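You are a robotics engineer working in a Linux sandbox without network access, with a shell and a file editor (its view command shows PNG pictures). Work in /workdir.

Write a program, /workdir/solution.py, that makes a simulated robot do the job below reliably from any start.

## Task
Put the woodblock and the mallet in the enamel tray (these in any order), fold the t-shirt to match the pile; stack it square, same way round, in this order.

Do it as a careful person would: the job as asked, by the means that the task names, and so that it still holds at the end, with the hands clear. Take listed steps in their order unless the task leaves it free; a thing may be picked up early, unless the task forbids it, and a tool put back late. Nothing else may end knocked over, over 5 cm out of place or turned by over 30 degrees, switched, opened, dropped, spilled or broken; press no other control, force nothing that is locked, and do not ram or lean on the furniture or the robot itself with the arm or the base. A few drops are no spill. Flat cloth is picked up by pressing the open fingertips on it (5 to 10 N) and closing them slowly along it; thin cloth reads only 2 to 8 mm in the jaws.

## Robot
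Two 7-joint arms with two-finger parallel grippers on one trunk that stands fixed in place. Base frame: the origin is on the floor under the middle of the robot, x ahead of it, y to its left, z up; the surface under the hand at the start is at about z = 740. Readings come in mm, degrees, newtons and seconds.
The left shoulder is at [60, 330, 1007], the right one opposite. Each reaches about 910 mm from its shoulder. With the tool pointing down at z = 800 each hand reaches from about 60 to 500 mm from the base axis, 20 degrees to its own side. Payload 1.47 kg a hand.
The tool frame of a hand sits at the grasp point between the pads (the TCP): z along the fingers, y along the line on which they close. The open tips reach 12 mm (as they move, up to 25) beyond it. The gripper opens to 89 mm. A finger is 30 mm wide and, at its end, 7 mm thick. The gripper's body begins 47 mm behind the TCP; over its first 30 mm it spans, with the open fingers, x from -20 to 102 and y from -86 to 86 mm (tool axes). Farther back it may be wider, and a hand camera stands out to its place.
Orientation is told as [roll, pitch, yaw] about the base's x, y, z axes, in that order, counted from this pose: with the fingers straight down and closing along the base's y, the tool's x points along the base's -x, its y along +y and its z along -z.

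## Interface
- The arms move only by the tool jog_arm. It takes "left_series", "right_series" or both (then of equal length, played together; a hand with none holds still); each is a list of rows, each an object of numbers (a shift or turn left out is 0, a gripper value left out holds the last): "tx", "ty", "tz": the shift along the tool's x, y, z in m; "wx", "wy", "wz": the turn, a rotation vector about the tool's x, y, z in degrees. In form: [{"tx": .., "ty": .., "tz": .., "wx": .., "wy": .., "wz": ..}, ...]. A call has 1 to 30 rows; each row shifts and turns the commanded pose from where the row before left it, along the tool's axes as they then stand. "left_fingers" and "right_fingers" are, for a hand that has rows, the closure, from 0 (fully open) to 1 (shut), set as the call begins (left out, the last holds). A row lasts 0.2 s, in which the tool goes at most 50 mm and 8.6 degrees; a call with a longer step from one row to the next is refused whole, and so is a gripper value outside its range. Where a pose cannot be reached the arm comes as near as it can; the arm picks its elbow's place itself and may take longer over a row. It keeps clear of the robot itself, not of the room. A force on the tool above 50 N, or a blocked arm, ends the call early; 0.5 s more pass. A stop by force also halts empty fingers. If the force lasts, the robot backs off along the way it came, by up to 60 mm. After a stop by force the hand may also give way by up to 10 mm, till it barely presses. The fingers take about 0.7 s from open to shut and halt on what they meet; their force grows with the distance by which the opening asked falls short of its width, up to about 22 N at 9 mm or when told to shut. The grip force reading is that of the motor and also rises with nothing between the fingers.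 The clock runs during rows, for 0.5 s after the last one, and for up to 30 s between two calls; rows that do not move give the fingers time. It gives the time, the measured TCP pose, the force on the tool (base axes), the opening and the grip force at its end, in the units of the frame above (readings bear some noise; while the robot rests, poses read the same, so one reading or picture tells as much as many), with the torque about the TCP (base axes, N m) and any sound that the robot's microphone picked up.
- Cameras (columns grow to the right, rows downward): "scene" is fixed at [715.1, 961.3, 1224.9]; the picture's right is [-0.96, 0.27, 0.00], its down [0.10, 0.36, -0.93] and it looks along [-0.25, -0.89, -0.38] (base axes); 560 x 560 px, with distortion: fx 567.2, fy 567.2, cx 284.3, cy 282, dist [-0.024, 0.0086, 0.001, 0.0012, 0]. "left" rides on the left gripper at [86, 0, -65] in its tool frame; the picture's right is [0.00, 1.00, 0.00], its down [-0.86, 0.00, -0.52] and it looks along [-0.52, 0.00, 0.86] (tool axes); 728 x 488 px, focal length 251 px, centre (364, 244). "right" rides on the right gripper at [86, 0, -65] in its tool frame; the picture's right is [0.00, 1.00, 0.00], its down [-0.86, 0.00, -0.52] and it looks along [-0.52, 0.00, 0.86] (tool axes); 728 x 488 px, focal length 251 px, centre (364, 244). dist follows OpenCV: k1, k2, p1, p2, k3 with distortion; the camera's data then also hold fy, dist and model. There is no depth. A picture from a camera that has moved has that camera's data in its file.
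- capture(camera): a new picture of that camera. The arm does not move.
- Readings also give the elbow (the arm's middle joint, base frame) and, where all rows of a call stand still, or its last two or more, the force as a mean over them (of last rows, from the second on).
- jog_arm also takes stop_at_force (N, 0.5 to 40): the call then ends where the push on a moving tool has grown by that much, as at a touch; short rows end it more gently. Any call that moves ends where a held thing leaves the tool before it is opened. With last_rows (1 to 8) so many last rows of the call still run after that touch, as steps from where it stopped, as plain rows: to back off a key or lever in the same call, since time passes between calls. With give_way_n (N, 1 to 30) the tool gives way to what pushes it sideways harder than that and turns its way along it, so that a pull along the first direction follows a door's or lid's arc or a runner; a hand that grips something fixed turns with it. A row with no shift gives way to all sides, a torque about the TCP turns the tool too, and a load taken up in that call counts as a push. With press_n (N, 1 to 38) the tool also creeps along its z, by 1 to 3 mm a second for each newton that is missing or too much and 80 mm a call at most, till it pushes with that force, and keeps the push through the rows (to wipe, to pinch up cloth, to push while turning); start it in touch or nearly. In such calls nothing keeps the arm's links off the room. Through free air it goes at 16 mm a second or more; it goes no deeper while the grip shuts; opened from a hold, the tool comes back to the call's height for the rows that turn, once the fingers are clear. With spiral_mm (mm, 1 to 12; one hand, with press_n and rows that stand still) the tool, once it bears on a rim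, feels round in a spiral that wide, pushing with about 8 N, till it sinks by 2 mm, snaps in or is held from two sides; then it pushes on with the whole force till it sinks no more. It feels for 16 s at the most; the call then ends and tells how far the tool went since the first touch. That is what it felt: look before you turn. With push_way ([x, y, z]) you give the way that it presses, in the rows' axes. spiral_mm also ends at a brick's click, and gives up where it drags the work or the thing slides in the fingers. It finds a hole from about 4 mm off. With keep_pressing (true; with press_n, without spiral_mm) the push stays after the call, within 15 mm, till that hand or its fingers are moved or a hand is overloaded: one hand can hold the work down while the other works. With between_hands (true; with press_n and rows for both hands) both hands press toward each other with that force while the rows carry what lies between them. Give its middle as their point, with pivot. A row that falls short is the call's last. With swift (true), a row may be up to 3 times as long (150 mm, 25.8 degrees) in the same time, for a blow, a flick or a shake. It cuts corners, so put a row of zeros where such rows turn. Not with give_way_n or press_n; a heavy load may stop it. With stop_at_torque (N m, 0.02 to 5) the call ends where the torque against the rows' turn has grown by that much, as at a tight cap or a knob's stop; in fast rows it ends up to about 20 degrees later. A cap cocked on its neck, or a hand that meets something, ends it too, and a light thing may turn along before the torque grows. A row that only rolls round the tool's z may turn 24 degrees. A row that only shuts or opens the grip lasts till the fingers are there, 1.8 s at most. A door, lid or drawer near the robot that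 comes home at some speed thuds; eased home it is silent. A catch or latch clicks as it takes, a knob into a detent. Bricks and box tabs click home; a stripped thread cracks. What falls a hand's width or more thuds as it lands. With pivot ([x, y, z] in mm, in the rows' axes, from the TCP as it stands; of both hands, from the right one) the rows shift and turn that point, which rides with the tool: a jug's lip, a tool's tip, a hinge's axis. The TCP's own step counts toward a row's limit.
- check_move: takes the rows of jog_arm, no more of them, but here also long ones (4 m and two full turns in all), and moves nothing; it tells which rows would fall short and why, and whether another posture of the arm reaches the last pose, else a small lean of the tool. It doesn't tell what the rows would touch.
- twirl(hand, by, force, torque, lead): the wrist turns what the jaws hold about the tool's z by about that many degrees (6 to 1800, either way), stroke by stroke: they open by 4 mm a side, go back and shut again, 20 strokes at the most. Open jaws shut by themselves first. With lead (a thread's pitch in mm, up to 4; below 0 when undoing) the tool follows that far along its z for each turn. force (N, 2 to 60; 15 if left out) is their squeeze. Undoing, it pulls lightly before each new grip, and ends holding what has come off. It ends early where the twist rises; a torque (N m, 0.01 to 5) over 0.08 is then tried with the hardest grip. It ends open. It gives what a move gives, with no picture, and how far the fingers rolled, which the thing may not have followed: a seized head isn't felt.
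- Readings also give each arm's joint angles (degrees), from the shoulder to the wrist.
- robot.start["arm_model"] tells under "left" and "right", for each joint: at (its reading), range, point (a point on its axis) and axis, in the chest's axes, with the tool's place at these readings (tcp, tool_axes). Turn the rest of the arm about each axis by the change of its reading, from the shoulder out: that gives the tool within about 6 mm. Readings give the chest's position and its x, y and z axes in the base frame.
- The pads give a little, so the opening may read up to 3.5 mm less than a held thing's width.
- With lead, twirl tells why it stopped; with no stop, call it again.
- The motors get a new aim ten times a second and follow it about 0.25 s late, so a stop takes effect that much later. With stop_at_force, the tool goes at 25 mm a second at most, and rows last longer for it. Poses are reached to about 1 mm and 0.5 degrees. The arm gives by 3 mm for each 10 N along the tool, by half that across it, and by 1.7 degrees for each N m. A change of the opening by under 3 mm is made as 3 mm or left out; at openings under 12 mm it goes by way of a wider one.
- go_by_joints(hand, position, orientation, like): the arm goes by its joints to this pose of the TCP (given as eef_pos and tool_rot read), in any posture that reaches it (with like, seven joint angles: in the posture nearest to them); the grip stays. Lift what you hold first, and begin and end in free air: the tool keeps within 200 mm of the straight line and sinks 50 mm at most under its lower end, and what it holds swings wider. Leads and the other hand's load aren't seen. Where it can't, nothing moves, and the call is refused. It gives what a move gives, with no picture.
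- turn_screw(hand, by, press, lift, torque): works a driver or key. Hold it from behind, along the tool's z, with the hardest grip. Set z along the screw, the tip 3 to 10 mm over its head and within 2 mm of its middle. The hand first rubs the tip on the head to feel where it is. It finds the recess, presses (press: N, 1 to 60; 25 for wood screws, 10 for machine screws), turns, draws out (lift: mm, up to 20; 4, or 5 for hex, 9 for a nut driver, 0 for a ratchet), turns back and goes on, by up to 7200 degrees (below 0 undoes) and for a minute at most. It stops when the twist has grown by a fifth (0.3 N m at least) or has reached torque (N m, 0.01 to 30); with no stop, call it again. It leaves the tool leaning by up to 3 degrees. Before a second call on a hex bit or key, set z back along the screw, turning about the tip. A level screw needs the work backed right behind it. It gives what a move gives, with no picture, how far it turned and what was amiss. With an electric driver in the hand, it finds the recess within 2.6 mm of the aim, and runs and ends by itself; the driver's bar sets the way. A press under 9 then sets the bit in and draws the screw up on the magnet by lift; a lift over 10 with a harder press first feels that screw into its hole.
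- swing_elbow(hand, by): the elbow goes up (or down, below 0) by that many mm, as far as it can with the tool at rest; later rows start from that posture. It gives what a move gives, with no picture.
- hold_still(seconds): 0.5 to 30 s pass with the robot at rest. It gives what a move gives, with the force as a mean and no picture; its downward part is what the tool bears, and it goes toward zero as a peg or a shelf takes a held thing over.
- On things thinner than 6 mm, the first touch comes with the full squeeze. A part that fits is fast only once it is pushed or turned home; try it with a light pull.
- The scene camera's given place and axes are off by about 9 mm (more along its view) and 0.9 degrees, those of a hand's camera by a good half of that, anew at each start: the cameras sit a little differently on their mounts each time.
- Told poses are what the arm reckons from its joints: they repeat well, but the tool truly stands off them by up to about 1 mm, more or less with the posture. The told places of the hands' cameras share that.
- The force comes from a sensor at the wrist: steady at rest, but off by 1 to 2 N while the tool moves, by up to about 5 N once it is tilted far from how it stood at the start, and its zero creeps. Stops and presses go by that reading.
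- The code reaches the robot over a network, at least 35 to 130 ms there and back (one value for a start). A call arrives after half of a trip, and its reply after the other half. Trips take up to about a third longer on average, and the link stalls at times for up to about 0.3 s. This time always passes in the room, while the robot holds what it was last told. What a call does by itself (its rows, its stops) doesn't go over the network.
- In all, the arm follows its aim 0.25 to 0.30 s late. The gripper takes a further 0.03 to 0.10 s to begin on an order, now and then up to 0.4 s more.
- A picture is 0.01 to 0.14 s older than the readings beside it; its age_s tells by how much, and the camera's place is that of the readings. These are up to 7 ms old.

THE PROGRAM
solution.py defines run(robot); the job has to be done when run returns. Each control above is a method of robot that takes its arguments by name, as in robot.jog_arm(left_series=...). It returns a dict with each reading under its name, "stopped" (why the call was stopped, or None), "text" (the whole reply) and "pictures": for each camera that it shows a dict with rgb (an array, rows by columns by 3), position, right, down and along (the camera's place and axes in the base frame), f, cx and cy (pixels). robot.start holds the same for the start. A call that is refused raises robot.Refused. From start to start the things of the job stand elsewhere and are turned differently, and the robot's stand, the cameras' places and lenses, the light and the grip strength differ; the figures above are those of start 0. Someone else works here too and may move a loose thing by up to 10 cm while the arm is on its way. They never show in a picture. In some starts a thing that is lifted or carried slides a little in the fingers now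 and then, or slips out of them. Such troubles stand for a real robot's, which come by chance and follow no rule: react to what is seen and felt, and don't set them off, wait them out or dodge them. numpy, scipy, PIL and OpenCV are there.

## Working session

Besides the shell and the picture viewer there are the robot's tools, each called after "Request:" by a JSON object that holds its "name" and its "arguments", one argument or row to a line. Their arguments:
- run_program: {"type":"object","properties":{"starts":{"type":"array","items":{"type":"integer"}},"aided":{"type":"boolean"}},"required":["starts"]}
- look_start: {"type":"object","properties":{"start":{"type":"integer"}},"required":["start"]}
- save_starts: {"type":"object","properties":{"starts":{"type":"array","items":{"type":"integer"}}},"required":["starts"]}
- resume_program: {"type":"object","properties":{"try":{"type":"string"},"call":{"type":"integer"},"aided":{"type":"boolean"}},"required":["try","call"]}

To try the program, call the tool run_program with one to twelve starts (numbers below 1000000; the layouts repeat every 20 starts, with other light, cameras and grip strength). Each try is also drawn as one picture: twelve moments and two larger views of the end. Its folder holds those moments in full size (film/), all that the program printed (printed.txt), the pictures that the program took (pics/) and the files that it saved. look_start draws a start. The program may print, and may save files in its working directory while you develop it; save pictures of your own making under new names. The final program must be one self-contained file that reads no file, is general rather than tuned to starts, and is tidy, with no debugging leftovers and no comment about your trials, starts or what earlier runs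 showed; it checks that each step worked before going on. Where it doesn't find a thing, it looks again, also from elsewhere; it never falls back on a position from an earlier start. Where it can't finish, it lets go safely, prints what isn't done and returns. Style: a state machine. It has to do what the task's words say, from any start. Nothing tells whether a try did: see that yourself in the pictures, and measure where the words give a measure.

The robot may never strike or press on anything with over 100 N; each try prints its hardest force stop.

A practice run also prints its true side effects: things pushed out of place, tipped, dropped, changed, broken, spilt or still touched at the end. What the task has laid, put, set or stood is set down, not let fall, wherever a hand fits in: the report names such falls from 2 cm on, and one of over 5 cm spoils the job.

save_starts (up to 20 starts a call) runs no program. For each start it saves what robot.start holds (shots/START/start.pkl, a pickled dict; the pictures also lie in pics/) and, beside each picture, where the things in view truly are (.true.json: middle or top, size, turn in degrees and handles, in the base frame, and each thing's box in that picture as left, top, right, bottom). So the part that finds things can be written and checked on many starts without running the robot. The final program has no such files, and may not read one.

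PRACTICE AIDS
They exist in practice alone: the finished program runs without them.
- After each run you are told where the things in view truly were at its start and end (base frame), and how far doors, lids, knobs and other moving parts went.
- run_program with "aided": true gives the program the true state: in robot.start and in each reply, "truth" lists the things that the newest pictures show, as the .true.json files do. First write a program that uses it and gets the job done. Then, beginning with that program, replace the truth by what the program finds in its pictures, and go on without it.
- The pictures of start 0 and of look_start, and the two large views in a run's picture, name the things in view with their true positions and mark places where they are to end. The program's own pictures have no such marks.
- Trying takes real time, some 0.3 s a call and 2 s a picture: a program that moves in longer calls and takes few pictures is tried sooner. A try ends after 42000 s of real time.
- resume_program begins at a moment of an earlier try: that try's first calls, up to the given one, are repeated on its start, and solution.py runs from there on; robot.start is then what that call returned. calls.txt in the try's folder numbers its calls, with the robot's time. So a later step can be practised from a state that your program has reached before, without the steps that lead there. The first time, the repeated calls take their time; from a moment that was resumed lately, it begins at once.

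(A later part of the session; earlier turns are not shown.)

```bash
cd /workdir && cat dev/job.py
```

```text
TOOLS = {
    "woodblock": dict(grip=0.0, height=27.0, slots=((-45, 34), (45, 34), (-45, -34), (45, -34))),
    "mallet": dict(grip=22.0, height=4.0, slots=((0, -32), (0, 32))),
}
CARRY = 42.0


class Mishap(Exception):
    """A step did not come out as it should."""


def require(condition, what):
    if not condition:
        raise Mishap(what)


def chain(*stops):
    return {h: [stop[h] for stop in stops] for h in stops[0]}


class Job:
    """Each state is a method that does one step, checks it and returns the next state."""

    def __init__(self, robot):
        self.robot, self.arms = robot, Arms(robot)
        self.error = {h: np.zeros(3) for h in HANDS}
        self.edge, self.lane = 300.0, 50.0
        self.tray = self.pile = self.pile_mask = None
        self.tools = {}
        self.sight = self.shirt = self.frame = None
        self.last_seen = None

    # Looking

    def parked(self, hand):
        return pose((self.edge + 50, self.lane + SIDE[hand] * 450), 1000, SIDE[hand] * 180)

    def move(self, to, widths=None):
        """Takes hands through free air to new poses; a hand with none goes out of the way."""
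        done = self.arms.travel({h: to[h] if h in to else self.parked(h) for h in HANDS}, widths)
        self.arms.lift_elbows()
        return done

    def picture(self, hand, tag=""):
        reply = self.robot.capture(camera=hand)
        told(reply, tag)  #DEV
        return reply["pictures"][hand]

    def look(self, hand, above, height=460.0, tag=""):
        self.move({hand: viewing((*above, TABLE + height), SIDE[hand] * 180)}, {hand: 89})
        return self.picture(hand, tag)

    def search(self, hand, near, find, level, height=460.0, tag=""):
        """Looks for a thing from above where it is expected, then from places round about."""
        for step in ((0, 0), (90, 0), (-90, 0), (0, 140), (0, -140), (120, 200), (120, -200)):
            x = np.clip(near[0] + step[0], self.edge + 90, 640)
            y = np.clip(SIDE[hand] * (near[1] + step[1]), -150, min(SIDE[hand] * self.lane + 560, 560)) * SIDE[hand]
            self.sight = Sight(self.look(hand, (x, y), height if step == (0, 0) else 460.0, tag), self.error[hand], level)
            found = find(self.sight)
            if found is not None:
                return found
            log("   not found from", x, y)  #DEV
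        raise Mishap("a thing is nowhere to be seen")

    def see_shirt(self, tag="", level=TABLE + 5):
        def find(sight):
            cloth = max(sight.cloths(self.pile_mask), key=lambda c: c.area, default=None)
            return cloth if cloth and cloth.whole and cloth.area > 15000 else None

        self.shirt = self.search("left" if self.last_seen[1] > 0 else "right", self.last_seen, find, level, tag=tag)
        self.last_seen = self.shirt.frame.origin
        self.robot.capture(camera="scene")  #DEV
        return self.shirt

    def see_pile(self):
        def find(sight):
            piles = [c for c in sight.cloths() if c.whole and c.fill > 0.8 and 150 < c.width < c.length < 290
                     and c.frame.origin[1] < self.lane - 220 and print_frame(sight, c)]
            return min(piles, key=lambda c: c.frame.origin[1], default=None)

        pile = self.search("right", self.pile.origin, find, PILE_TOP, 400.0, "pile")
        self.pile, self.pile_mask = print_frame(self.sight, pile), grown(pile.mask, 24)
        log("   pile", np.round(self.pile.origin), round(heading(self.pile.up)), f"{pile.length:.0f}x{pile.width:.0f}", [TRUTH.get("folded yellow t-shirt", {}).get(k) for k in ("centre", "yaw")])  #DEV
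        return pile

    # Handling cloth

    def pinch(self, grips, width, thickness=0.0):
        """Presses the open fingertips on the cloth and shuts them along it."""
        arms = self.arms
        require(self.move({h: shifted(p, z=120) for h, p in grips.items()}, {h: width for h in grips}), "out of reach")
        tare = {h: arms.force(h)[2] for h in grips}
        low = {}
        for h, p in grips.items():
            tilt = np.abs(tool_frame(p)[1][2])
            low[h] = shifted(p, z=thickness - 2.5 + tilt[0] * 15 + tilt[1] * (width / 2 + 5))
        require(arms.go({h: [shifted(p, z=12), p] for h, p in low.items()}), "could not get down to the cloth")
        for _ in range(5):
            say(arms, "down")  #DEV
            push = {h: arms.force(h)[2] - tare[h] for h in grips}
            trim = {h: float(np.clip((f - 6.5) * GIVE, -3, 7)) for h, f in push.items()}
            if all(2.5 < f < 13 for f in push.values()):
                break
            arms.go({h: arms.raised(h, trim[h]) for h in grips})
        arms.go({h: [arms.raised(h, trim[h] + 0.3 * i) for i in range(4)] for h in grips}, {h: 0 for h in grips})
        say(arms, "pinch")  #DEV
        self.check_hold(grips)

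    def check_hold(self, hands):
        require(all(self.arms.width(h) > 1.1 for h in hands), "no cloth in the fingers")

    def carry(self, ways, tag="", **options):
        done = self.arms.go(ways, **options)
        say(self.arms, tag)  #DEV
        require(done, "a move with the cloth fell short")
        self.check_hold(ways)

    def stretch(self, hands_at, half, most, pull):
        """Draws the hands apart until the cloth between them is taut; returns half their distance."""
        for _ in range(7):
            way = unit(self.arms.aim["left"][:2] - self.arms.aim["right"][:2])
            tension = (self.arms.force("right") - self.arms.force("left"))[:2] @ way / 2
            if tension > pull or half >= most:
                break
            half = min(most, half + (7 if tension > pull / 2 else 13))
            self.carry(hands_at(half), "stretch")
        return half

    def release(self, hands, onward, width=40.0, sweep=30.0):
        """Opens the fingers and strokes them off over the cloth's end, so that it falls flat."""
        aim = self.arms.aim
        self.arms.go({h: [shifted(aim[h], z=0.3), shifted(aim[h], z=0.6), shifted(aim[h], sweep * onward, 4),
                          shifted(aim[h], sweep * onward, 130)] for h in hands}, {h: width for h in hands}, step=36)
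        say(self.arms, "release")  #DEV

    def let_go(self):
        """Lowers whatever the hands hold onto the table, opens them and lifts them clear."""
        arms = self.arms
        holding = [h for h in HANDS if 1.1 < arms.width(h) < 26]
        for h in holding:
            x = np.clip(arms.aim[h][0], self.edge + 120, self.edge + 330)
            y = np.clip(arms.aim[h][1], self.lane - 170, self.lane + 170)
            if arms.aim[h][2] > TABLE + 90:
                arms.go({h: reaching(h, (x, y), arms.aim[h][2], arms.aim[h][3])})
        if holding:
            arms.go({h: reaching(h, arms.aim[h], min(arms.aim[h][2], TABLE + 70), arms.aim[h][3]) for h in holding})
        arms.fingers({h: max(45, arms.width(h)) for h in HANDS})
        arms.go({h: arms.raised(h, max(0, TABLE + 220 - arms.aim[h][2])) for h in HANDS})

    def pair(self, middle, half, z, yaws, angle=90.0):
        return {h: reaching(h, np.asarray(middle) + SIDE[h] * half * towards(angle), z, yaws[h]) for h in HANDS}

    # States

    def survey(self):
        """Calibrates both hand cameras and finds the table's edge, the shirt and the pile."""
        eyes = {"left": (430, 200, 1150), "right": (430, -250, 1150)}
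        pictures = {h: [] for h in HANDS}
        for yaw in (0, 180):
            require(self.move({h: viewing(eyes[h], SIDE[h] * yaw) for h in HANDS}, {h: 89 for h in HANDS}), "cannot look round")
            for h in HANDS:
                pictures[h].append(self.picture(h))
        sights = {}
        for h in HANDS:
            depth = error_along_view(pictures[h])
            shift = error_across_view(*(Sight(p, (0, 0, depth), TABLE) for p in pictures[h]))
            require(shift is not None, "the two views do not agree")
            self.error[h] = np.array([*shift, depth])
            sights[h] = [Sight(p, self.error[h], TABLE) for p in pictures[h]]
        self.edge = near_edge([sights[h][1] for h in HANDS])
        require(self.edge is not None, "no table edge")
        piles = [c for s in sights["right"] for c in s.cloths() if c.area > 20000]
        require(piles, "no pile")
        pile = min(piles, key=lambda c: c.frame.origin[1])
        self.pile = pile.frame
        heaps = [c for h in HANDS for s in sights[h] for c in s.cloths() if c.frame.origin[1] > pile.frame.origin[1] + 150]
        self.last_seen = np.mean([c.frame.origin for c in heaps], 0) if heaps else np.array([self.edge + 240, 0])
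        self.lane = float(self.last_seen[1] + 30)
        log("   error", {h: np.round(e, 1).tolist() for h, e in self.error.items()}, "edge", self.edge, "heap", np.round(self.last_seen))  #DEV
        return self.clear_tools

    def in_tray(self, tool):
        u, v = self.tray.local(tool.rim)
        return np.abs(u).max() < TRAY_SIZE[0] / 2 + 4 and np.abs(v).max() < TRAY_SIZE[1] / 2 + 4

    def see_tool(self, name, near, height=460.0):
        return self.search("left", near, lambda s: find_tool(s, name, self.edge), TABLE + 20, height)

    def clear_tools(self):
        """Finds the tray and the tools, and picks the next one that is not yet in it."""
        near = self.tray.origin if self.tray else (self.edge + 210, self.lane + 380)
        self.tray = self.search("left", (near[0], near[1] - 60), find_tray, TRAY_RIM)
        self.tray = Frame(self.tray.origin, self.tray.up * np.sign(self.tray.up[0]))
        overview = self.sight
        for name in TOOLS:
            self.tools[name] = find_tool(overview, name, self.edge) or self.see_tool(name, (self.edge + 220, self.lane + 220))
        log("   tray", np.round(self.tray.origin), round(heading(self.tray.up)), TRUTH.get("tray"), {n: (np.round(t.frame.origin).tolist(), self.in_tray(t)) for n, t in self.tools.items()})  #DEV
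        for name, tool in self.tools.items():
            if not self.in_tray(tool):
                return lambda: self.put_away(name)
        pile = self.see_pile()
        corners = [self.tray.at(s * TRAY_SIZE[0] / 2, -TRAY_SIZE[1] / 2)[1] for s in (1, -1)]
        nearest, farthest = pile.rim[:, 1].max() + 265, min(corners) - 262
        self.lane = float(max(min(farthest, 100), nearest) if nearest < farthest else (nearest + farthest) / 2)
        log("   lane", round(self.lane), round(nearest), round(farthest))  #DEV
        return self.inspect

    def put_away(self, name):
        """Takes a tool by its handle and sets it down in the tray, never high above the table."""
        arms, kind = self.arms, TOOLS[name]
        tool = self.see_tool(name, self.tools[name].frame.origin, 300.0).frame
        log("   tool", name, np.round(tool.origin), round(heading(tool.up)), [TRUTH.get(name, {}).get(k) for k in ("centre", "yaw")])  #DEV
        others = np.vstack([t.rim for n, t in self.tools.items() if n != name])
        slot = max(kind["slots"], key=lambda s: min(np.linalg.norm(others - self.tray.at(*s), axis=1).min(), 70 if name == "woodblock" else 45))
        turn = near_angle(heading(self.tray.up) - heading(tool.up), 0, 180)
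        yaw = near_angle(heading(tool.up), 150 - turn / 2, 180)
        z = TABLE + kind["height"]
        pick = pose(tool.at(kind["grip"], 0), z, yaw)
        place = pose(self.tray.at(*slot) + kind["grip"] * towards(heading(tool.up) + turn), z, yaw + turn)
        require(arms.go({"left": [shifted(pick, z=110), shifted(pick, z=56)]}, {"left": 56}), "out of reach")
        require(arms.go({"left": pick}, step=5, stop_at_force=6), "something is under the fingers")
        arms.fingers({"left": 0})
        say(arms, name)  #DEV
        require(14 < arms.width("left") < 25, "the handle is not in the fingers")
        beside = shifted(place, -70 * self.tray.left, CARRY)
        way = [shifted(pick, z=CARRY), pose(beside, z + CARRY, yaw), beside, shifted(place, z=CARRY)]
        if arms.go({"left": way}, step=30) and arms.width("left") > 14:
            arms.go({"left": shifted(place, z=-3)}, step=4, stop_at_force=3)
            say(arms, "set")  #DEV
            if arms.aim["left"][2] > z + 14:
                arms.go({"left": way[::-1]}, step=30)
        if arms.width("left") > 14 and arms.aim["left"][2] > z + 14:
            arms.go({"left": arms.raised("left", z - 3 - arms.aim["left"][2])}, step=4, stop_at_force=3)
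        arms.fingers({"left": 42})
        arms.go({"left": arms.raised("left", 110)})
        return self.clear_tools

    def inspect(self):
        """Decides from the shirt's outline how far it is from lying flat on its face."""
        shirt = self.see_shirt("inspect")
        hem = find_hem(shirt) if shirt.area > 60000 else None
        log("   shirt", f"area {shirt.area:.0f} print {len(self.sight.printed(shirt)) * 4}", hem and (np.round(hem[0].origin), round(heading(hem[0].up)), round(hem[1]), round(hem[0].local(shirt.rim)[0].max())))  #DEV
        if hem is None:
            return self.open_by_tips
        self.frame, self.hem_width = hem
        self.face_up = len(self.sight.printed(shirt)) * CELL ** 2 > 1400
        collar = collar_middle(shirt, self.frame)
        flat = collar is not None and self.frame.local(collar)[0] > 385 and shirt.area > 118000
        return self.fold_sides if flat and not self.face_up else self.lay_by_hem

    def open_by_tips(self):
        """Lifts the shirt by the two ends that stick out farthest, stretches it and lays it down."""
        tips = far_tips(self.shirt.rim)
        middle = self.shirt.points.mean(0)
        grips = [self.shirt.points[np.linalg.norm(self.shirt.points - tip, axis=1) < 42].mean(0) for tip in tips]
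        log("   tips", np.round(tips).tolist(), np.round(grips).tolist())  #DEV
        self.pinch({h: pose(g, TABLE, 0, (0, -8 * SIDE[h])) for h, g in zip(HANDS, grips)}, 45)
        yaws, x, y = {h: 0 for h in HANDS}, self.edge, self.lane
        self.carry(chain(self.pair(middle, 115, 900, yaws, 100), self.pair((x + 230, y), 180, 1150, yaws)), "lift")
        half = self.stretch(lambda half: self.pair((x + 230, y), half, 1150, yaws), 180, 250, 1.6) - 4
        self.carry(chain(*(self.pair((x + u, y), half, z, yaws) for u, z in ((480, 1090), (440, 1030), (170, 790), (135, 765)))), "lay")
        self.release(HANDS, np.array([-1.0, 0]), sweep=5)
        self.last_seen = np.array([x + 260, y])
        return self.inspect

    def lay_by_hem(self):
        """Lifts the shirt by its hem corners and lays it down on its face."""
        frame, x, y = self.frame, self.edge, self.lane
        side = np.sign(frame.left[1])
        angle = heading(side * frame.left)
        diagonal = V.get("diag", 0) * side
        half = self.hem_width / 2 - (12 if diagonal else 15)
        yaws = {"left": 90 + V.get("diag", 0), "right": -90 - V.get("diag", 0)} if side < 0 or not diagonal else {"left": 225, "right": -225}
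        self.pinch({h: pose(frame.at(12, side * SIDE[h] * half), TABLE, yaws[h] + angle - 90) for h in HANDS}, V.get("hw", 45))
        away = (side < 0) != self.face_up
< truncated lines 278-284 >
        self.carry(chain(*(self.pair((x + u, y), half, z, yaws) for u, z in way)), "lay2")
        self.release(HANDS, np.array([1.0 if away else -1.0, 0]), sweep=V.get("sweep", 30))
        self.last_seen = np.array([x + 240, y])
        return self.inspect

    def own_hand(self, side):
        return "left" if side * self.frame.left[1] > 0 else "right"

    def arc(self, hand, to, height, yaw):
        """The way of a pinched edge over to its new place."""
        start = self.arms.aim[hand][:2]
        radius = np.linalg.norm(to - start) / 2
        return [reaching(hand, start + (to - start) * (1 - np.cos(t)) / 2, TABLE + 8 + 0.72 * radius * np.sin(t) + (height - 8) * t / np.pi, yaw, self.arms.aim[hand][4:] * V.get("keep", 0))
                for t in np.radians((30, 60, 90, 120, 150, 180))]

    def refit(self, unfolded, tag):
        """Sets the shirt's frame anew from its collar and the hem corners that are still unfolded."""
        shirt, frame = self.see_shirt(tag), self.frame
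        corners = {s: hem_corner(shirt, frame, s) for s in (1, -1)}
        hem = np.mean([corners[s] - s * self.hem_width / 2 * frame.left for s in unfolded] or list(corners.values()), 0)
        collar = collar_middle(shirt, frame)
        self.frame = Frame(hem, frame.up if collar is None else collar - hem)
        self.length = float(self.frame.local(shirt.rim)[0].max() if collar is None else self.frame.local(collar)[0])
        log("   frame", np.round(hem), round(heading(self.frame.up), 1), "L", round(self.length), "collar", collar, "edges", np.round(edges(shirt, self.frame, 20, 390)[::8]).astype(int).tolist())  #DEV
        return corners

    def fold_sides(self):
        """Folds both sleeves and then both hem corners in over the back."""
        shirt, mode = self.shirt, V.get("side", "single")
        collar = collar_middle(shirt, self.frame)
        self.frame = Frame(self.frame.origin, collar - self.frame.origin)
        sides = (1, -1) if self.own_hand(1) == "left" else (-1, 1)
        corners = {s: hem_corner(shirt, self.frame, s) for s in sides}

        def yaw_for(hand):
            return near_angle(heading(self.frame.up), SIDE[hand] * 180, 180)

        def sleeve(side):
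            u, out = outermost(self.shirt, self.frame, side, 24)
            return u, out - 27

        def fold_sleeve(side, count):
            hand, frame = self.own_hand(side), self.frame
            u, held = sleeve(side)
            self.pinch({hand: pose(frame.at(u, side * (held + 17)), TABLE, yaw_for(hand))}, 34)
            self.carry({hand: self.arc(hand, frame.at(u, side * (2 * 91 - held + 8 + 14)), 20 + 7 * count, yaw_for(hand))}, "sleeve")
            self.robot.capture(camera="scene")  #DEV
            self.release([hand], -side * frame.left, 34, V.get("sweep", 30))

        def fold_corner(side, corner):
            hand, frame = self.own_hand(side), self.frame
            u, v = frame.local(corner)
            held = abs(v) - 23
            self.pinch({hand: pose(frame.at(u + 20, side * (held + 15)), TABLE, yaw_for(hand))}, 30)
            self.carry({hand: self.arc(hand, frame.at(u + 18, side * (2 * 85 - held + 13 + 14)), 15, yaw_for(hand))}, "corner")
            self.robot.capture(camera="scene")  #DEV
            self.release([hand], -side * frame.left, 30, V.get("sweep", 30))

        if mode == "both":
            for count, side in enumerate(sides):
                frame = self.frame
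                u, held = sleeve(side)
                cu, cv = frame.local(corners[side])
                plan = sorted([((u, held + 17), (u, 2 * 91 - held + 13 + 14), 20 + 7 * count), ((cu + 20, abs(cv) - 6), (cu + 20, 2 * 85 - abs(cv) + 23 + 15 + 14), 15)], key=lambda p: -frame.at(p[0][0], 0)[0])
                own = self.own_hand(side)
                plan = dict(zip((own, "left" if own == "right" else "right"), plan))
                yaw = near_angle(heading(frame.up), 0, 180)
                self.pinch({h: reaching(h, frame.at(p[0][0], side * p[0][1]), TABLE, yaw) for h, p in plan.items()}, 34)
                self.carry({h: self.arc(h, frame.at(p[1][0], side * p[1][1]), p[2], yaw) for h, p in plan.items()}, "both")
                self.robot.capture(camera="scene")  #DEV
                self.release(HANDS, -side * frame.left, 34, V.get("sweep", 30))
                corners = self.refit(sides[count + 1:], "side")
            return self.fold_half
        if mode == "hemfirst":
            for count, side in enumerate(sides):
                fold_corner(side, corners[side])
                self.refit(sides[count + 1:], "corner")
                fold_sleeve(side, count)
                corners = self.refit(sides[count + 1:], "sleeve")
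            return self.fold_half
        if mode == "taut":
            frame = self.frame
            at = {self.own_hand(s): (s, *sleeve(s)) for s in sides}
            self.pinch({h: pose(frame.at(u, s * (held + 17)), TABLE, yaw_for(h)) for h, (s, u, held) in at.items()}, 34)
            level = np.mean([u for s, u, held in at.values()]) * 0.5 + 0.5 * 295
            spread = lambda half: {h: reaching(h, frame.at(level, s * half), TABLE + 22, yaw_for(h)) for h, (s, u, held) in at.items()}
            half = np.mean([held for s, u, held in at.values()]) + 12
            self.carry(spread(half), "spread")
            held = self.stretch(spread, half, 245, 1.2) - 8
            log("   taut", round(half), round(held), {h: np.round(a).tolist() for h, a in at.items()})  #DEV
            self.robot.capture(camera="scene")  #DEV
            for count, side in enumerate(sides):
                hand = self.own_hand(side)
                ways = {hand: self.arc(hand, frame.at(level, side * (2 * 91 - held + 14)), 20 + 7 * count, yaw_for(hand))}
                if count == 0:
                    other = self.own_hand(-side)
                    ways[other] = [reaching(other, frame.at(level, -side * held), TABLE + 22, yaw_for(other), side * frame.left * min(14, 5 * k)) for k in range(1, 7)]
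                self.carry(ways, "sleeve")
                self.robot.capture(camera="scene")  #DEV
                self.release([hand], -side * frame.left, 34, V.get("sweep", 30) * (0.6 if count == 0 else 1))
                if count == 0:
                    self.arms.go({hand: pose(frame.at(level, side * 330), 930, yaw_for(hand))})
            corners = self.refit(sides, "sleeves")
        else:
            for count, side in enumerate(sides):
                fold_sleeve(side, count)
                corners = self.refit(sides, "sleeve")
        for count, side in enumerate(sides):
            fold_corner(side, corners[side])
            corners = self.refit(sides[count + 1:], "corner")
        return self.fold_half

    def fold_half(self):
        """Folds the long strip in two."""
        frame, arms, top = self.frame, self.arms, 220.0
        side = np.sign(frame.left[1])
        angle = heading(side * frame.left)
        if V["half"] == "H":
            first, last, width, held, onward = 20, 80, 36, 28, 1
            level, to = held - width / 2, 2 * (self.length - top) - held - 16 - 20
        else:
            first, last, width, held, onward = 320, 370, 45, self.length - 67, -1
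            level, to = held + width / 2, 2 * (self.length - top - 14) - held + 20 + 20
        middle = np.median(edges(self.shirt, frame, first, last).mean(1))
        goal = np.median(edges(self.shirt, frame, *((320, 370) if onward > 0 else (20, 80))).mean(1))
        yaws = {"left": angle + 180, "right": angle - 360}
        half = 64 if onward > 0 else 68
        lean = {h: -10 * SIDE[h] * towards(angle) for h in HANDS}
        self.move({h: reaching(h, frame.at(level, middle + side * SIDE[h] * 170), 930, yaws[h]) for h in HANDS})
        self.pinch({h: reaching(h, frame.at(level, middle + side * SIDE[h] * half), TABLE, yaws[h], lean[h]) for h in HANDS}, width, 2)
        radius = abs(to - level) / 2
        self.carry({h: [reaching(h, frame.at(level + onward * radius * (1 - np.cos(t)), middle + (goal - middle) * t / np.pi + side * SIDE[h] * half),
                                 TABLE + 10 + 0.78 * radius * np.sin(t) + 22 * t / np.pi, yaws[h], lean[h]) for t in np.radians((25, 50, 75, 100, 125, 150, 180))] for h in HANDS}, "half")
        self.robot.capture(camera="scene")  #DEV
        self.release(HANDS, onward * frame.up, 40, V.get("sweep", 30))
        arms.go({h: reaching(h, arms.aim[h][:2] + SIDE[h] * 100 * towards(angle), 960, yaws[h]) for h in HANDS})
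        self.last_seen = frame.at(315 if onward > 0 else 90, 0)
        self.face_up = onward < 0
        self.see_packet(onward * frame.up, "half")
        return self.stack

    def see_packet(self, collar_way, tag):
        shirt = self.see_shirt(tag, TABLE + 16)
        ways = [s * w for w in (shirt.frame.up, shirt.frame.left) for s in (1, -1)]
        self.frame = Frame(shirt.frame.origin, max(ways, key=lambda w: w @ collar_way))
        u, v = self.frame.local(shirt.rim)
        self.length = float(np.ptp(u)) + CELL
        log("   packet", np.round(self.frame.origin), round(heading(self.frame.up)), f"{self.length:.0f}x{np.ptp(v) + CELL:.0f} fill {shirt.fill:.2f}")  #DEV

    def twist(self, by):
        """Turns the folded shirt on the table under the pressed, open fingertips."""
        arms, frame = self.arms, self.frame
        hand = "left"
        at = pose(frame.origin, TABLE - 13, 180 - by / 2)
        require(self.move({hand: shifted(at, z=130)}, {hand: 89}), "out of reach")
        tare = arms.force(hand)[2]
        arms.go({hand: [shifted(at, z=24), shifted(at, z=8)]})
        for _ in range(6):
            say(arms, "press")  #DEV
            push = arms.force(hand)[2] - tare
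            if 5 < push < 12:
                break
            arms.go({hand: arms.raised(hand, float(np.clip((push - 8) * GIVE, -4, 7)))})
        to = np.array([np.clip(frame.origin[0], self.edge + 170, self.edge + 300), frame.origin[1]])
        arms.go({hand: pose(to, arms.aim[hand][2], at[3] + by)})
        say(arms, "twisted")  #DEV
        self.robot.capture(camera="scene")  #DEV
        arms.go({hand: arms.raised(hand, 130)})
        self.last_seen = to
        self.see_packet(towards(heading(frame.up) + by), "twist")

    def stack(self):
        """Carries the folded shirt by one end and lays it on the pile, print up."""
        arms, mode = self.arms, V["stack"]
        self.see_pile()
        pile = self.pile
        end = -1 if mode == "fold" else 1
        flip = 1 if self.face_up else -1
        turn = near_angle(heading(pile.up) - heading(flip * self.frame.up), 0)
        if abs(turn) > 90 and (mode == "two" or V.get("twist")):
            self.twist(near_angle(turn, 180))
            turn = near_angle(heading(pile.up) - heading(flip * self.frame.up), 0)
        frame = self.frame
        inset = {"two": 62, "fold": 40, "collar": 85}[mode]
        hang = self.length - inset
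        held = end * (self.length / 2 - inset)
        if mode == "two":
            offsets, lean = {"left": 67, "right": -67}, {"left": 30, "right": 0}
            yaws = {"left": heading(pile.up) + 270, "right": heading(pile.up) - 90}
        else:
            offsets, lean, yaws = {"right": 0}, {"right": 0}, {"right": heading(pile.up) - 90}
            turn = near_angle(turn, 180) if abs(turn) > 90 else turn

        def hands(middle, z, spin):
            way = towards(heading(pile.up) - spin + 90)
            return {h: reaching(h, middle + offsets[h] * way, z, yaws[h] - spin, -lean[h] * way) for h in offsets}

        if mode == "two":
            self.move({h: pose(frame.at(held, 0) + SIDE[h] * np.array([0, 170]), 930, yaws[h] - turn) for h in HANDS})
        self.pinch(hands(frame.at(held + end * 22, 0), TABLE, turn), 45, 4)
        high = PILE_TOP + hang + 40
        self.carry(chain(hands(frame.at(held - end * 0.3 * hang, 0), TABLE + 0.65 * hang, turn), hands(frame.at(held - end * 0.7 * hang, 0), high, turn)), "lift3")
        self.robot.capture(camera="scene")  #DEV
        last = end * (self.length / 2 - inset - (0 if flip > 0 else 6))
        foot = -end * self.length / 2
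        self.carry(chain(hands(pile.at(foot - end * 35, 0), high, 0)), "over", step=36)
        self.robot.capture(camera="scene")  #DEV
        self.carry(chain(hands(pile.at(foot - end * 8, 0), PILE_TOP + hang - 5, 0), hands(pile.at(last - end * 38, 0), PILE_TOP + 38, 0), hands(pile.at(last, 0), PILE_TOP + 14, 0)), "stack", step=30)
        self.robot.capture(camera="scene")  #DEV
        self.release(list(offsets), end * pile.up, 45, V.get("sweep", 30))
        if mode == "two":
            arms.go({"left": reaching("left", arms.aim["left"][:2] + (-60, 220), 980, yaws["left"])})
        self.look("right", pile.origin, 400.0, "end")  #DEV
        self.robot.capture(camera="scene")  #DEV
        self.look("right", pile.origin + (0, 200), 260.0)  #DEV
        return None


VARIANTS = {
    1: dict(side="single", half="H", stack="two", diag=45, hw=36, taut=1),
    3: dict(side="taut", half="C", stack="two", taut=1),
    6: dict(side="both", half="H", stack="fold", diag=45, hw=36),
    7: dict(side="single", half="C", stack="fold", hw=32, taut=1, sweep=12),
    9: dict(side="taut", half="H", stack="two", diag=45, hw=36, taut=1),
    12: dict(side="hemfirst", half="C", stack="collar", hw=32),
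    0: dict(side="single", half="H", stack="collar", hw=32, taut=1, twist=1),
    11: dict(side="both", half="C", stack="two", diag=45, hw=36, taut=1, sweep=12),
    4: dict(side="single", half="H", stack="two", taut=1),
    5: dict(side="taut", half="H", stack="fold", diag=45, hw=36, taut=1),
    8: dict(side="single", half="C", stack="two", diag=45, hw=36),
    10: dict(side="taut", half="C", stack="fold", hw=32, taut=1, sweep=12),
}
MALLETS = {0: (620, 209), 1: (529, 252), 3: (475, 303), 4: (636, 159), 5: (525, 239), 6: (545, 320), 7: (466, 239), 8: (512, 154), 9: (573, 206), 10: (578, 264), 11: (419, 262), 12: (623, 343)}


def run(robot):
    told(robot.start, "")  #DEV
    n = min(MALLETS, key=lambda k: np.linalg.norm(np.array(MALLETS[k]) - TRUTH["mallet"]["centre"][:2]))  #DEV
    V.update(VARIANTS[n]); log("layout", n, V)  #DEV
    job = Job(robot)
    state, mishaps, steps = job.survey, 0, 0
    while state is not None:
        steps += 1
        log("==", state.__name__)  #DEV
        if steps > 19 or time.time() - T0 > 7800:
            return print("not done: too many steps")
        try:
            state = state()
        except Mishap as mishap:
            mishaps += 1
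            log("MISHAP", mishap); say(job.arms, "mishap")  #DEV
            robot.capture(camera="scene")  #DEV
            job.let_go()
            if mishaps > 2 or state.__name__ in ("fold_sides", "fold_half", "stack"):
                job.see_shirt("gave up")  #DEV
                return print("not done:", mishap)
            state = job.survey if state == job.survey else job.clear_tools if job.pile_mask is None else job.inspect
```

```bash
cd /workdir && cat dev/vision.py dev/devlog.py dev/kin.py dev/k1.py dev/seq.py
```

```text
CELL = 2.0
GRID = np.stack(np.meshgrid(np.arange(1000, 100, -CELL), np.arange(860, -760, -CELL), indexing="ij"), -1)
TRAY_SIZE = (240.0, 150.0)
TRAY_RIM = TABLE + 25
PILE_TOP = TABLE + 40
HEM_WIDTH = 315.0
FINGER_GAP = 0.785


def disc(radius):
    return cv2.getStructuringElement(cv2.MORPH_ELLIPSE, (2 * int(radius / CELL) + 1,) * 2)


def grown(mask, radius):
    return cv2.dilate(mask.astype(np.uint8), disc(radius)) > 0


class Frame:
    """Axes on the table: u runs along `up`, v to the left of it."""

    def __init__(self, origin, up):
        self.origin, self.up = np.asarray(origin, float), unit(up)
        self.left = across(self.up)

    def local(self, points):
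        return (points - self.origin) @ self.up, (points - self.origin) @ self.left

    def at(self, u, v):
        return self.origin + u * self.up + v * self.left


class Patch:
    """A connected region of a flattened picture, with its smallest enclosing rectangle."""

    def __init__(self, contour, hidden):
        self.mask = cv2.drawContours(np.zeros(hidden.shape, np.uint8), [contour], -1, 1, -1) > 0
        self.points = GRID[self.mask]
        self.rim = GRID[contour[:, 0, 1], contour[:, 0, 0]]
        self.area = len(self.points) * CELL ** 2
        self.whole = not (grown(self.mask, 6) & hidden).any()
        centre, sides, angle = cv2.minAreaRect(self.rim.astype(np.float32))
        self.frame = Frame(centre, towards(angle + 90 * (sides[1] > sides[0])))
        self.length, self.width = max(sides) + CELL, min(sides) + CELL
        self.fill = self.area / (self.length * self.width)


class Sight:
    """A hand camera's picture laid flat on a level plane, its colours counted from the table's own."""

    def __init__(self, picture, error, level):
        right, down, along = (np.array(picture[k], float) for k in ("right", "down", "along"))
        self.eye = np.array(picture["position"], float)
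        self.eye[:2] -= error[0] * unit(right[:2]) + error[1] * across(unit(right[:2]))
        self.eye += error[2] * along
        rays = np.dstack([GRID - self.eye[:2], np.full(GRID.shape[:2], level - self.eye[2])])
        depth = np.maximum(rays @ along, 1e-3)
        x, y = np.clip(rays @ right / depth, -3, 3), np.clip(rays @ down / depth, -3, 3)
        k1, k2 = picture.get("dist", (0, 0))[:2]
        bulge = 1 + k1 * (x * x + y * y) + k2 * (x * x + y * y) ** 2
        col = (picture["cx"] + picture["f"] * x * bulge).astype(np.float32)
        row = (picture["cy"] + picture.get("fy", picture["f"]) * y * bulge).astype(np.float32)
        rgb = cv2.GaussianBlur(np.asarray(picture["rgb"], np.float32), (0, 0), 0.7)
        inside = (col > 0) & (col < rgb.shape[1] - 1) & (row > 0) & (row < rgb.shape[0] - 1)
        log = np.log(cv2.remap(rgb, col, row, cv2.INTER_LINEAR) + 6)
        red, blue, light = log[..., 0] - log[..., 1], log[..., 2] - log[..., 1], log.max(2)
        table = inside & (blue > -0.38) & (GRID[..., 0] > 320) & (np.linalg.norm(rays[..., :2], axis=2) < 450)
        table &= light > np.median(light[table]) - 0.5
        self.red, self.blue, self.light = (c - np.median(c[table]) for c in (red, blue, light))
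        fingers = (y > 0.1) & (np.abs(np.abs(x) - 0.48 - y / 2) < 0.15 + y / 2) & (self.light < -0.7)
        self.hidden = ~inside | (y > 0.8) | grown(~grown(~fingers, 8), 10)
        self.yellow = ~self.hidden & (self.blue < -0.38) & (-self.blue > 1.65 * self.red)
        self.wood = ~self.hidden & (self.red > 0.19) & (-self.blue < 1.5 * self.red)

    def patches(self, mask, least):
        mask = cv2.morphologyEx(mask.astype(np.uint8), cv2.MORPH_OPEN, disc(2))
        contours = cv2.findContours(mask, cv2.RETR_EXTERNAL, cv2.CHAIN_APPROX_NONE)[0]
        return [Patch(c, self.hidden) for c in contours if cv2.contourArea(c) * CELL ** 2 > least]

    def cloths(self, leave_out=None):
        mask = self.yellow | (self.wood & ~grown(~grown(self.yellow, 10), 10))
        return self.patches(mask if leave_out is None else mask & ~leave_out, 8000)

    def printed(self, cloth):
        """The points of a garment that bear its print."""
        return GRID[~grown(~cloth.mask, 4) & ~self.yellow & (self.red > 0.2) & (self.light > -0.6)]


def error_along_view(pictures):
    """How far a camera sits ahead of its told place, from the gap between the open fingers in its pictures."""
    light = np.max([p["rgb"].max(2) / np.median(p["rgb"].max(2)) for p in pictures], 0)
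    f, cx, cy = (pictures[0][k] for k in ("f", "cx", "cy"))
    dark = cv2.blur(light, (3, 9))[int(cy + 0.3 * f):int(cy + 0.55 * f)] < 0.5
    gap = np.min(dark[:, int(cx):].argmax(1) + dark[:, int(cx)::-1].argmax(1)) / f
    return 118 * (1 - FINGER_GAP / gap) if 0.8 < gap / FINGER_GAP < 1.35 else 0.0


def error_across_view(ahead, back):
    """How far a camera's pictures are shifted, from two taken at one place and facing opposite ways."""
    reach = 16
    a, b = (cv2.GaussianBlur((s.yellow | s.wood).astype(np.float32), (0, 0), 1.5) for s in (ahead, back))
    shared = ~grown(ahead.hidden | back.hidden, reach * CELL) & (GRID[..., 0] > 240)
    inner = np.s_[reach:-reach, reach:-reach]
    misfit = cv2.matchTemplate(a, b[inner], cv2.TM_SQDIFF, mask=shared[inner].astype(np.float32))
    cell = np.array(np.unravel_index(np.argmin(misfit), misfit.shape))
    if np.abs(cell - reach).max() == reach:
        return None
    dx, dy = (reach - cell) * CELL / 2
    return np.array([dy, -dx])


def near_edge(sights):
    """The x of the table's near edge: where the plain top first gives way to floor or stand."""
    ends = []
    for s in sights:
        band = np.abs(GRID[0, :, 1] - s.eye[1]) < 130
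        rows = GRID[:, 0, 0] < 380
        red, light = (cv2.blur(c, (9, 1))[rows][:, band] for c in (s.red, s.light))
        step = np.abs(light[2:] - light[:-2]) + 2 * np.abs(red[2:] - red[:-2])
        ends.append(np.percentile(step, 30, axis=1))
    step = np.mean(ends, 0)
    return float(GRID[rows, 0, 0][1:-1][np.argmax(step > 0.12)]) if step.max() > 0.12 else None


def find_tray(sight):
    """The tray's frame, from the outer edge of its bright rim in a picture laid flat at the rim's height."""
    light = np.where(sight.hidden, np.nan, sight.light)
    size = max(light.shape) + 150
    long, short = (int(round(s / 2 / CELL)) for s in TRAY_SIZE)
    best = (0.0, None)
    for angle in np.arange(-90, 90, 2.0):
        turn = cv2.getRotationMatrix2D((light.shape[1] / 2, light.shape[0] / 2), -angle, 1)
        turn[:, 2] += (size - np.array(light.shape[::-1])) / 2
        turned = cv2.warpAffine(light, turn, (size, size), borderValue=np.nan)
        four = []
        for axis, half, span in ((1, short, (1, 2 * long - 12)), (0, long, (2 * short - 12, 1))):
            rise = np.nan_to_num(np.roll(turned, -2, axis) - np.roll(turned, 2, axis))
            four += [np.roll(cv2.blur(np.clip(s * rise, 0, 0.3), span), s * half, axis) for s in (1, -1)]
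        _, score, _, cell = cv2.minMaxLoc(np.minimum.reduce(four) + sum(four) / 8)
        if score > best[0]:
            col, row = cv2.invertAffineTransform(turn) @ (*cell, 1)
            best = (score, Frame(GRID[0, 0] - CELL * np.array([row, col]), towards(angle)))
    find_tray.score = best[0]  #DEV
    return best[1] if best[0] > 0.23 else None


def find_tool(sight, name, edge):
    """The woodblock's or mallet's frame; the mallet's points to its head."""
    on_table = (GRID[..., 0] > edge + 4) & ~grown(np.any([c.mask for c in sight.cloths()], 0) & ~sight.hidden, 3)
    slope = -sight.blue / np.maximum(sight.red, 0.01)
    tint, length, width = (slope < 0.7, 80, 54) if name == "woodblock" else (slope > 0.8, 154, 50)
    found = [p for p in sight.patches(sight.wood & tint & on_table, 2000)
             if p.whole and -12 < p.length - length < 30 and -12 < p.width - width < 30]
    if not found:
        return None
    tool = min(found, key=lambda p: abs(p.length - length) + abs(p.width - width))
    if name == "mallet":
        frame = tool.frame
        for _ in range(2):
            u, v = frame.local(tool.points)
            if u.mean() < (u.min() + u.max()) / 2:
                frame, u, v = Frame(frame.origin, -frame.up), -u, -v
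            shaft = (u > u.min() + 10) & (u < u.max() - 58)
            slant, offset = np.polyfit(u[shaft], v[shaft], 1)
            middle = (u.min() + u.max()) / 2
            frame = Frame(frame.at(middle, offset + slant * middle), frame.up + slant * frame.left)
        tool.frame = frame
    return tool


def find_hem(cloth):
    """A straight edge as wide as the shirt with square corners: its frame (up into the shirt) and width."""
    hull = cv2.approxPolyDP(cv2.convexHull(cloth.rim.astype(np.float32)), 4, True)[:, 0]
    best = (0.0, None, None)
    for i, a in enumerate(hull):
        for b in hull[:i]:
            width = np.linalg.norm(a - b)
            if not 0.82 < width / HEM_WIDTH < 1.12:
                continue
            up = across(a - b) * np.sign(across(a - b) @ (cloth.frame.origin - a))
            u, v = Frame((a + b) / 2, up).local(cloth.points)
            strip = u < 110
            within = np.sum(strip & (u > -2) & (np.abs(v) < width / 2 + 2))
            match = within / (strip.sum() - within + 112 * (width + 4) / CELL ** 2)
            if match > best[0]:
                best = (match, Frame((a + b) / 2, up), width)
    find_hem.score = best[0]  #DEV
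    if best[0] < 0.84:
        return None
    a, b = (hem_corner(cloth, best[1], side) for side in (1, -1))
    return Frame((a + b) / 2, -across(a - b)), float(np.linalg.norm(a - b))


def hem_corner(cloth, frame, side):
    u, v = frame.local(cloth.rim)
    out = np.where(u < u.min() + 70, side * v - u, -np.inf)
    return cloth.rim[out > out.max() - 2].mean(0)


def collar_middle(cloth, frame):
    """Midway between the two tips of the collar, or None if they do not show."""
    hull = cv2.approxPolyDP(cv2.convexHull(cloth.rim.astype(np.float32)), 3, True)[:, 0]
    top = frame.local(hull)[0].max()
    middles = [(a + b) / 2 for a, b in zip(hull, np.roll(hull, 1, 0))
               if 85 < abs((a - b) @ frame.left) < 140 and frame.local((a + b) / 2)[0] > top - 16]
    return middles[0] if middles else None


def edges(cloth, frame, first, last):
    """Where a cloth's left and right edges run between two levels of the frame."""
    u, v = frame.local(cloth.points)
    bands = [v[np.abs(u - level) < 3] for level in np.arange(first, last, 6)]
    return np.array([(b.max() + 1, b.min() - 1) for b in bands if len(b)]).reshape(-1, 2)


def print_frame(sight, cloth):
    """The frame of a folded shirt, pointing to its collar, away from the print; None if no print shows."""
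    marks = sight.printed(cloth)
    if len(marks) * CELL ** 2 < 500:
        return None
    offset = cloth.frame.origin - marks.mean(0)
    ways = [s * w for w in (cloth.frame.up, cloth.frame.left) for s in (1, -1)]
    return Frame(cloth.frame.origin, max(ways, key=lambda w: w @ offset))


def outermost(cloth, frame, side, depth):
    """The middle of a sleeve's outer end, and how far out that end lies."""
    u, v = frame.local(cloth.points)
    out = side * v - 1000 * (u < 170)
    return u[out > out.max() - depth].mean(), out.max()


def far_tips(points):
    """The two points of a footprint that lie farthest apart, the left one first."""
    hull = cv2.convexHull(points.astype(np.float32))[:, 0]
    gaps = np.linalg.norm(hull[:, None] - hull, axis=2)
    return sorted(hull[list(np.unravel_index(gaps.argmax(), gaps.shape))], key=lambda p: -p[1])
import time
T0 = time.time()
V = {}
TRUTH = {}


def log(*a):
    with open("dev.log", "a") as f:
        print(*a, file=f)


def say(a, tag):
    r = a.last
    log(f"[{time.time()-T0:5.0f}|{r['time']:5.1f}] {tag:9s}", *[f"{h[0]}:{np.round(a.measured(h)).astype(int).tolist()} F{np.round(a.force(h)).astype(int).tolist()} w{a.width(h)} e{np.round(r[h+'_elbow'][1:]).astype(int).tolist()}".replace(", ", ",") for h in HANDS])


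def told(r, tag):
    for t in r.get("truth", []):
        TRUTH[t["name"] + ("0" if "folded" in t["name"] and t["centre"][2] < 760 else "")] = t
        if t["name"] == "yellow t-shirt" and tag:
            log("   truth", tag, "own", np.array(t["own_corners"] + [t["neck"]]).astype(int).tolist(), "top", t["top_z"], "open", t["lies_open"], "c", t["centre"], {k: v for k, v in t.items() if k not in ("name", "own_corners", "neck", "top_z", "lies_open", "centre", "box")})


import pickle,numpy as np
exec(open('/workdir/dev/motion.py').read())
M=pickle.load(open('/workdir/shots/0/start.pkl','rb'))['arm_model']
def fk(h,q):
    m=M[h]; R=np.eye(3); t=np.array([0,0,1007.]); P=[];A=[]
    for a,p,ax,x in zip(m['at'],m['point'],m['axis'],q):
        p=R@p+t; ax=R@unit(ax); P.append(p); A.append(ax)
        r=Rotation.from_rotvec(ax*np.radians(x-a)).as_matrix(); R=r@R; t=r@(t-p)+p
    return R@m['tcp']+t, R@np.array(m['tool_axes']).T, np.array(P), np.array(A)
def jac(h,q):
    p,R,P,A=fk(h,q); return p,R,np.vstack([np.cross(A,p-P).T/1000,A.T]),P
def follow(h,q,poses,W=None,sub=3):
    q=np.array(q,float); W=np.ones(7) if W is None else W
    lim=np.array(M[h]['range'])
    for ps in poses:
        to,ax=tool_frame(ps)
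        for _ in range(sub):
            p,R,J,P=jac(h,q); e=np.r_[(to-p)/1000,Rotation.from_matrix(ax@R.T).as_rotvec()]
            Jw=J*W; q=np.clip(q+np.degrees(W*(Jw.T@np.linalg.solve(Jw@Jw.T+1e-5*np.eye(6),e))),lim[:,0],lim[:,1])
    return q
def line(a,b,n=25): return [a+(b-a)*t for t in np.linspace(0,1,n+1)[1:]]

def rep(a, tag):
    r = a.last
    log(tag, r["time"], "STOP:", r["stopped"], [ (np.round(r[h+"_joint angles"]).astype(int).tolist(), np.round(r[h+"_elbow"]).astype(int).tolist()) for h in HANDS])

def joints(a, h, p):
    place, axes = tool_frame(p)
    head = heading(place[:2] - SHOULDER[h][:2])
    like = [-SIDE[h] * head, 10, 0, 110, 0, 80, SIDE[h] * (p[3] - head) - 180]
    t = a.last["time"]
    try:
        a.last = a.robot.go_by_joints(hand=h, position=place.tolist(), orientation=Rotation.from_matrix(axes @ DOWN).as_euler("xyz", degrees=True).tolist(), like=like)
        a.aim[h] = p
    except a.robot.Refused as e:
        log("REFUSED", h, np.round(p), e); return
    log("joints", h, np.round(p).astype(int).tolist(), "got", np.round(a.measured(h), 1).tolist(), "dt", round(a.last["time"] - t, 1), "like", np.round(like).astype(int).tolist(), "q", np.round(a.last[h + "_joint angles"]).astype(int).tolist(), np.round(a.last[h + "_elbow"]).astype(int).tolist(), a.last["stopped"])

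def run(robot):
    a = Arms(robot)
    eyes = {"left": (430, 200, 1150), "right": (430, -250, 1150)}
    for yaw in (0, 180):
        a.travel({h: viewing(eyes[h], SIDE[h] * yaw) for h in HANDS}, {h: 89 for h in HANDS}); rep(a, "survey")
        if a.last["stopped"]: log(a.last["text"])
        for h in HANDS: robot.capture(camera=h)
    joints(a, "right", pose((390, -400), 1000, -180))
    joints(a, "left", viewing((435, 60, 1200), 180))
    a.travel({"left": viewing((435, 60, 1200), 180), "right": pose((255, -350), 1000, -180)}); rep(a, "look")
    a.travel({"left": pose((385, 150), 960, 0, (0, -8)), "right": pose((495, -16), 960, 0, (0, 8))}, {h: 45 for h in HANDS}); rep(a, "topinch")
    if a.last["stopped"]: log(a.last["text"])
    joints(a, "right", pose((390, -400), 1000, -180))
    joints(a, "left", pose((385, 150), 960, 180, (0, -8)))
    joints(a, "right", pose((495, -16), 960, -180, (0, 8)))
    joints(a, "right", pose((390, -400), 1000, -90))
    joints(a, "left", pose((700, 150), 900, 270, (0, 0)))
    joints(a, "left", pose((700, 150), 900, 90, (0, 0)))
    joints(a, "left", viewing((435, 60, 1200), 180))
    r = robot.check_move(left_series=a.rows(a.aim["left"], [pose((500, -300), 900, 180, (20, -30)), pose((620, -360), 800, 180, (20, -30))]))
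    log({k: v for k, v in r.items() if k != "pictures"})
    r = robot.check_move(left_series=a.rows(a.aim["left"], [pose((500, 200), 900, 180)]))
    log({k: v for k, v in r.items() if k != "pictures"})
    log(a.last["text"])
"""seq.py RUN [first_call] [last_call]: sheet of flattened hand pictures and scene crops."""
import sys,glob,re,numpy as np,cv2
sys.path.insert(0,'/workdir/dev')
from viz import *
def tiles(run,first=0,last=9999,kinds='hs',size=300,span=600):
    ims=[];labs=[];cen=None
    fs=sorted(glob.glob(f'/workdir/runs/{run}/pics/*.png'))
    for f in fs:
        n,cam=re.search(r'(\d+)_(\w+)\.png',f).groups(); n=int(n)
        if n<first or n>last: continue
        c=load(f)
        if cam=='scene':
            if 's' not in kinds or cen is None: continue
            u,v=proj(c,[*cen,820])[0].astype(int); u=np.clip(u,130,430); v=np.clip(v,130,430)
            ims.append(cv2.resize(c['rgb'][v-130:v+130,u-130:u+130],(size,size),interpolation=cv2.INTER_CUBIC)); labs.append(f'{run[-2:]}:{n} scene')
        else:
            cen=c['position'][:2]
            if 'h' not in kinds: continue
            im=ortho(c,cen[0]-span/2,cen[0]+span/2,cen[1]-span/2,cen[1]+span/2,span/size,750)
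            im=np.clip(im*(200/np.percentile(im,99)),0,255).astype(np.uint8)
            ims.append(im); labs.append(f'{run[-2:]}:{n} {cam[0]} {cen[0]:.0f},{cen[1]:.0f}')
    return ims,labs
if __name__=='__main__':
    a=sys.argv
    ims,labs=tiles(a[1],int(a[2]) if len(a)>2 else 0,int(a[3]) if len(a)>3 else 9999,a[4] if len(a)>4 else 'hs')
    sheet(ims,6 if len(ims)>15 else 5,'/tmp/seq.png',labels=labs); print(len(ims))
```

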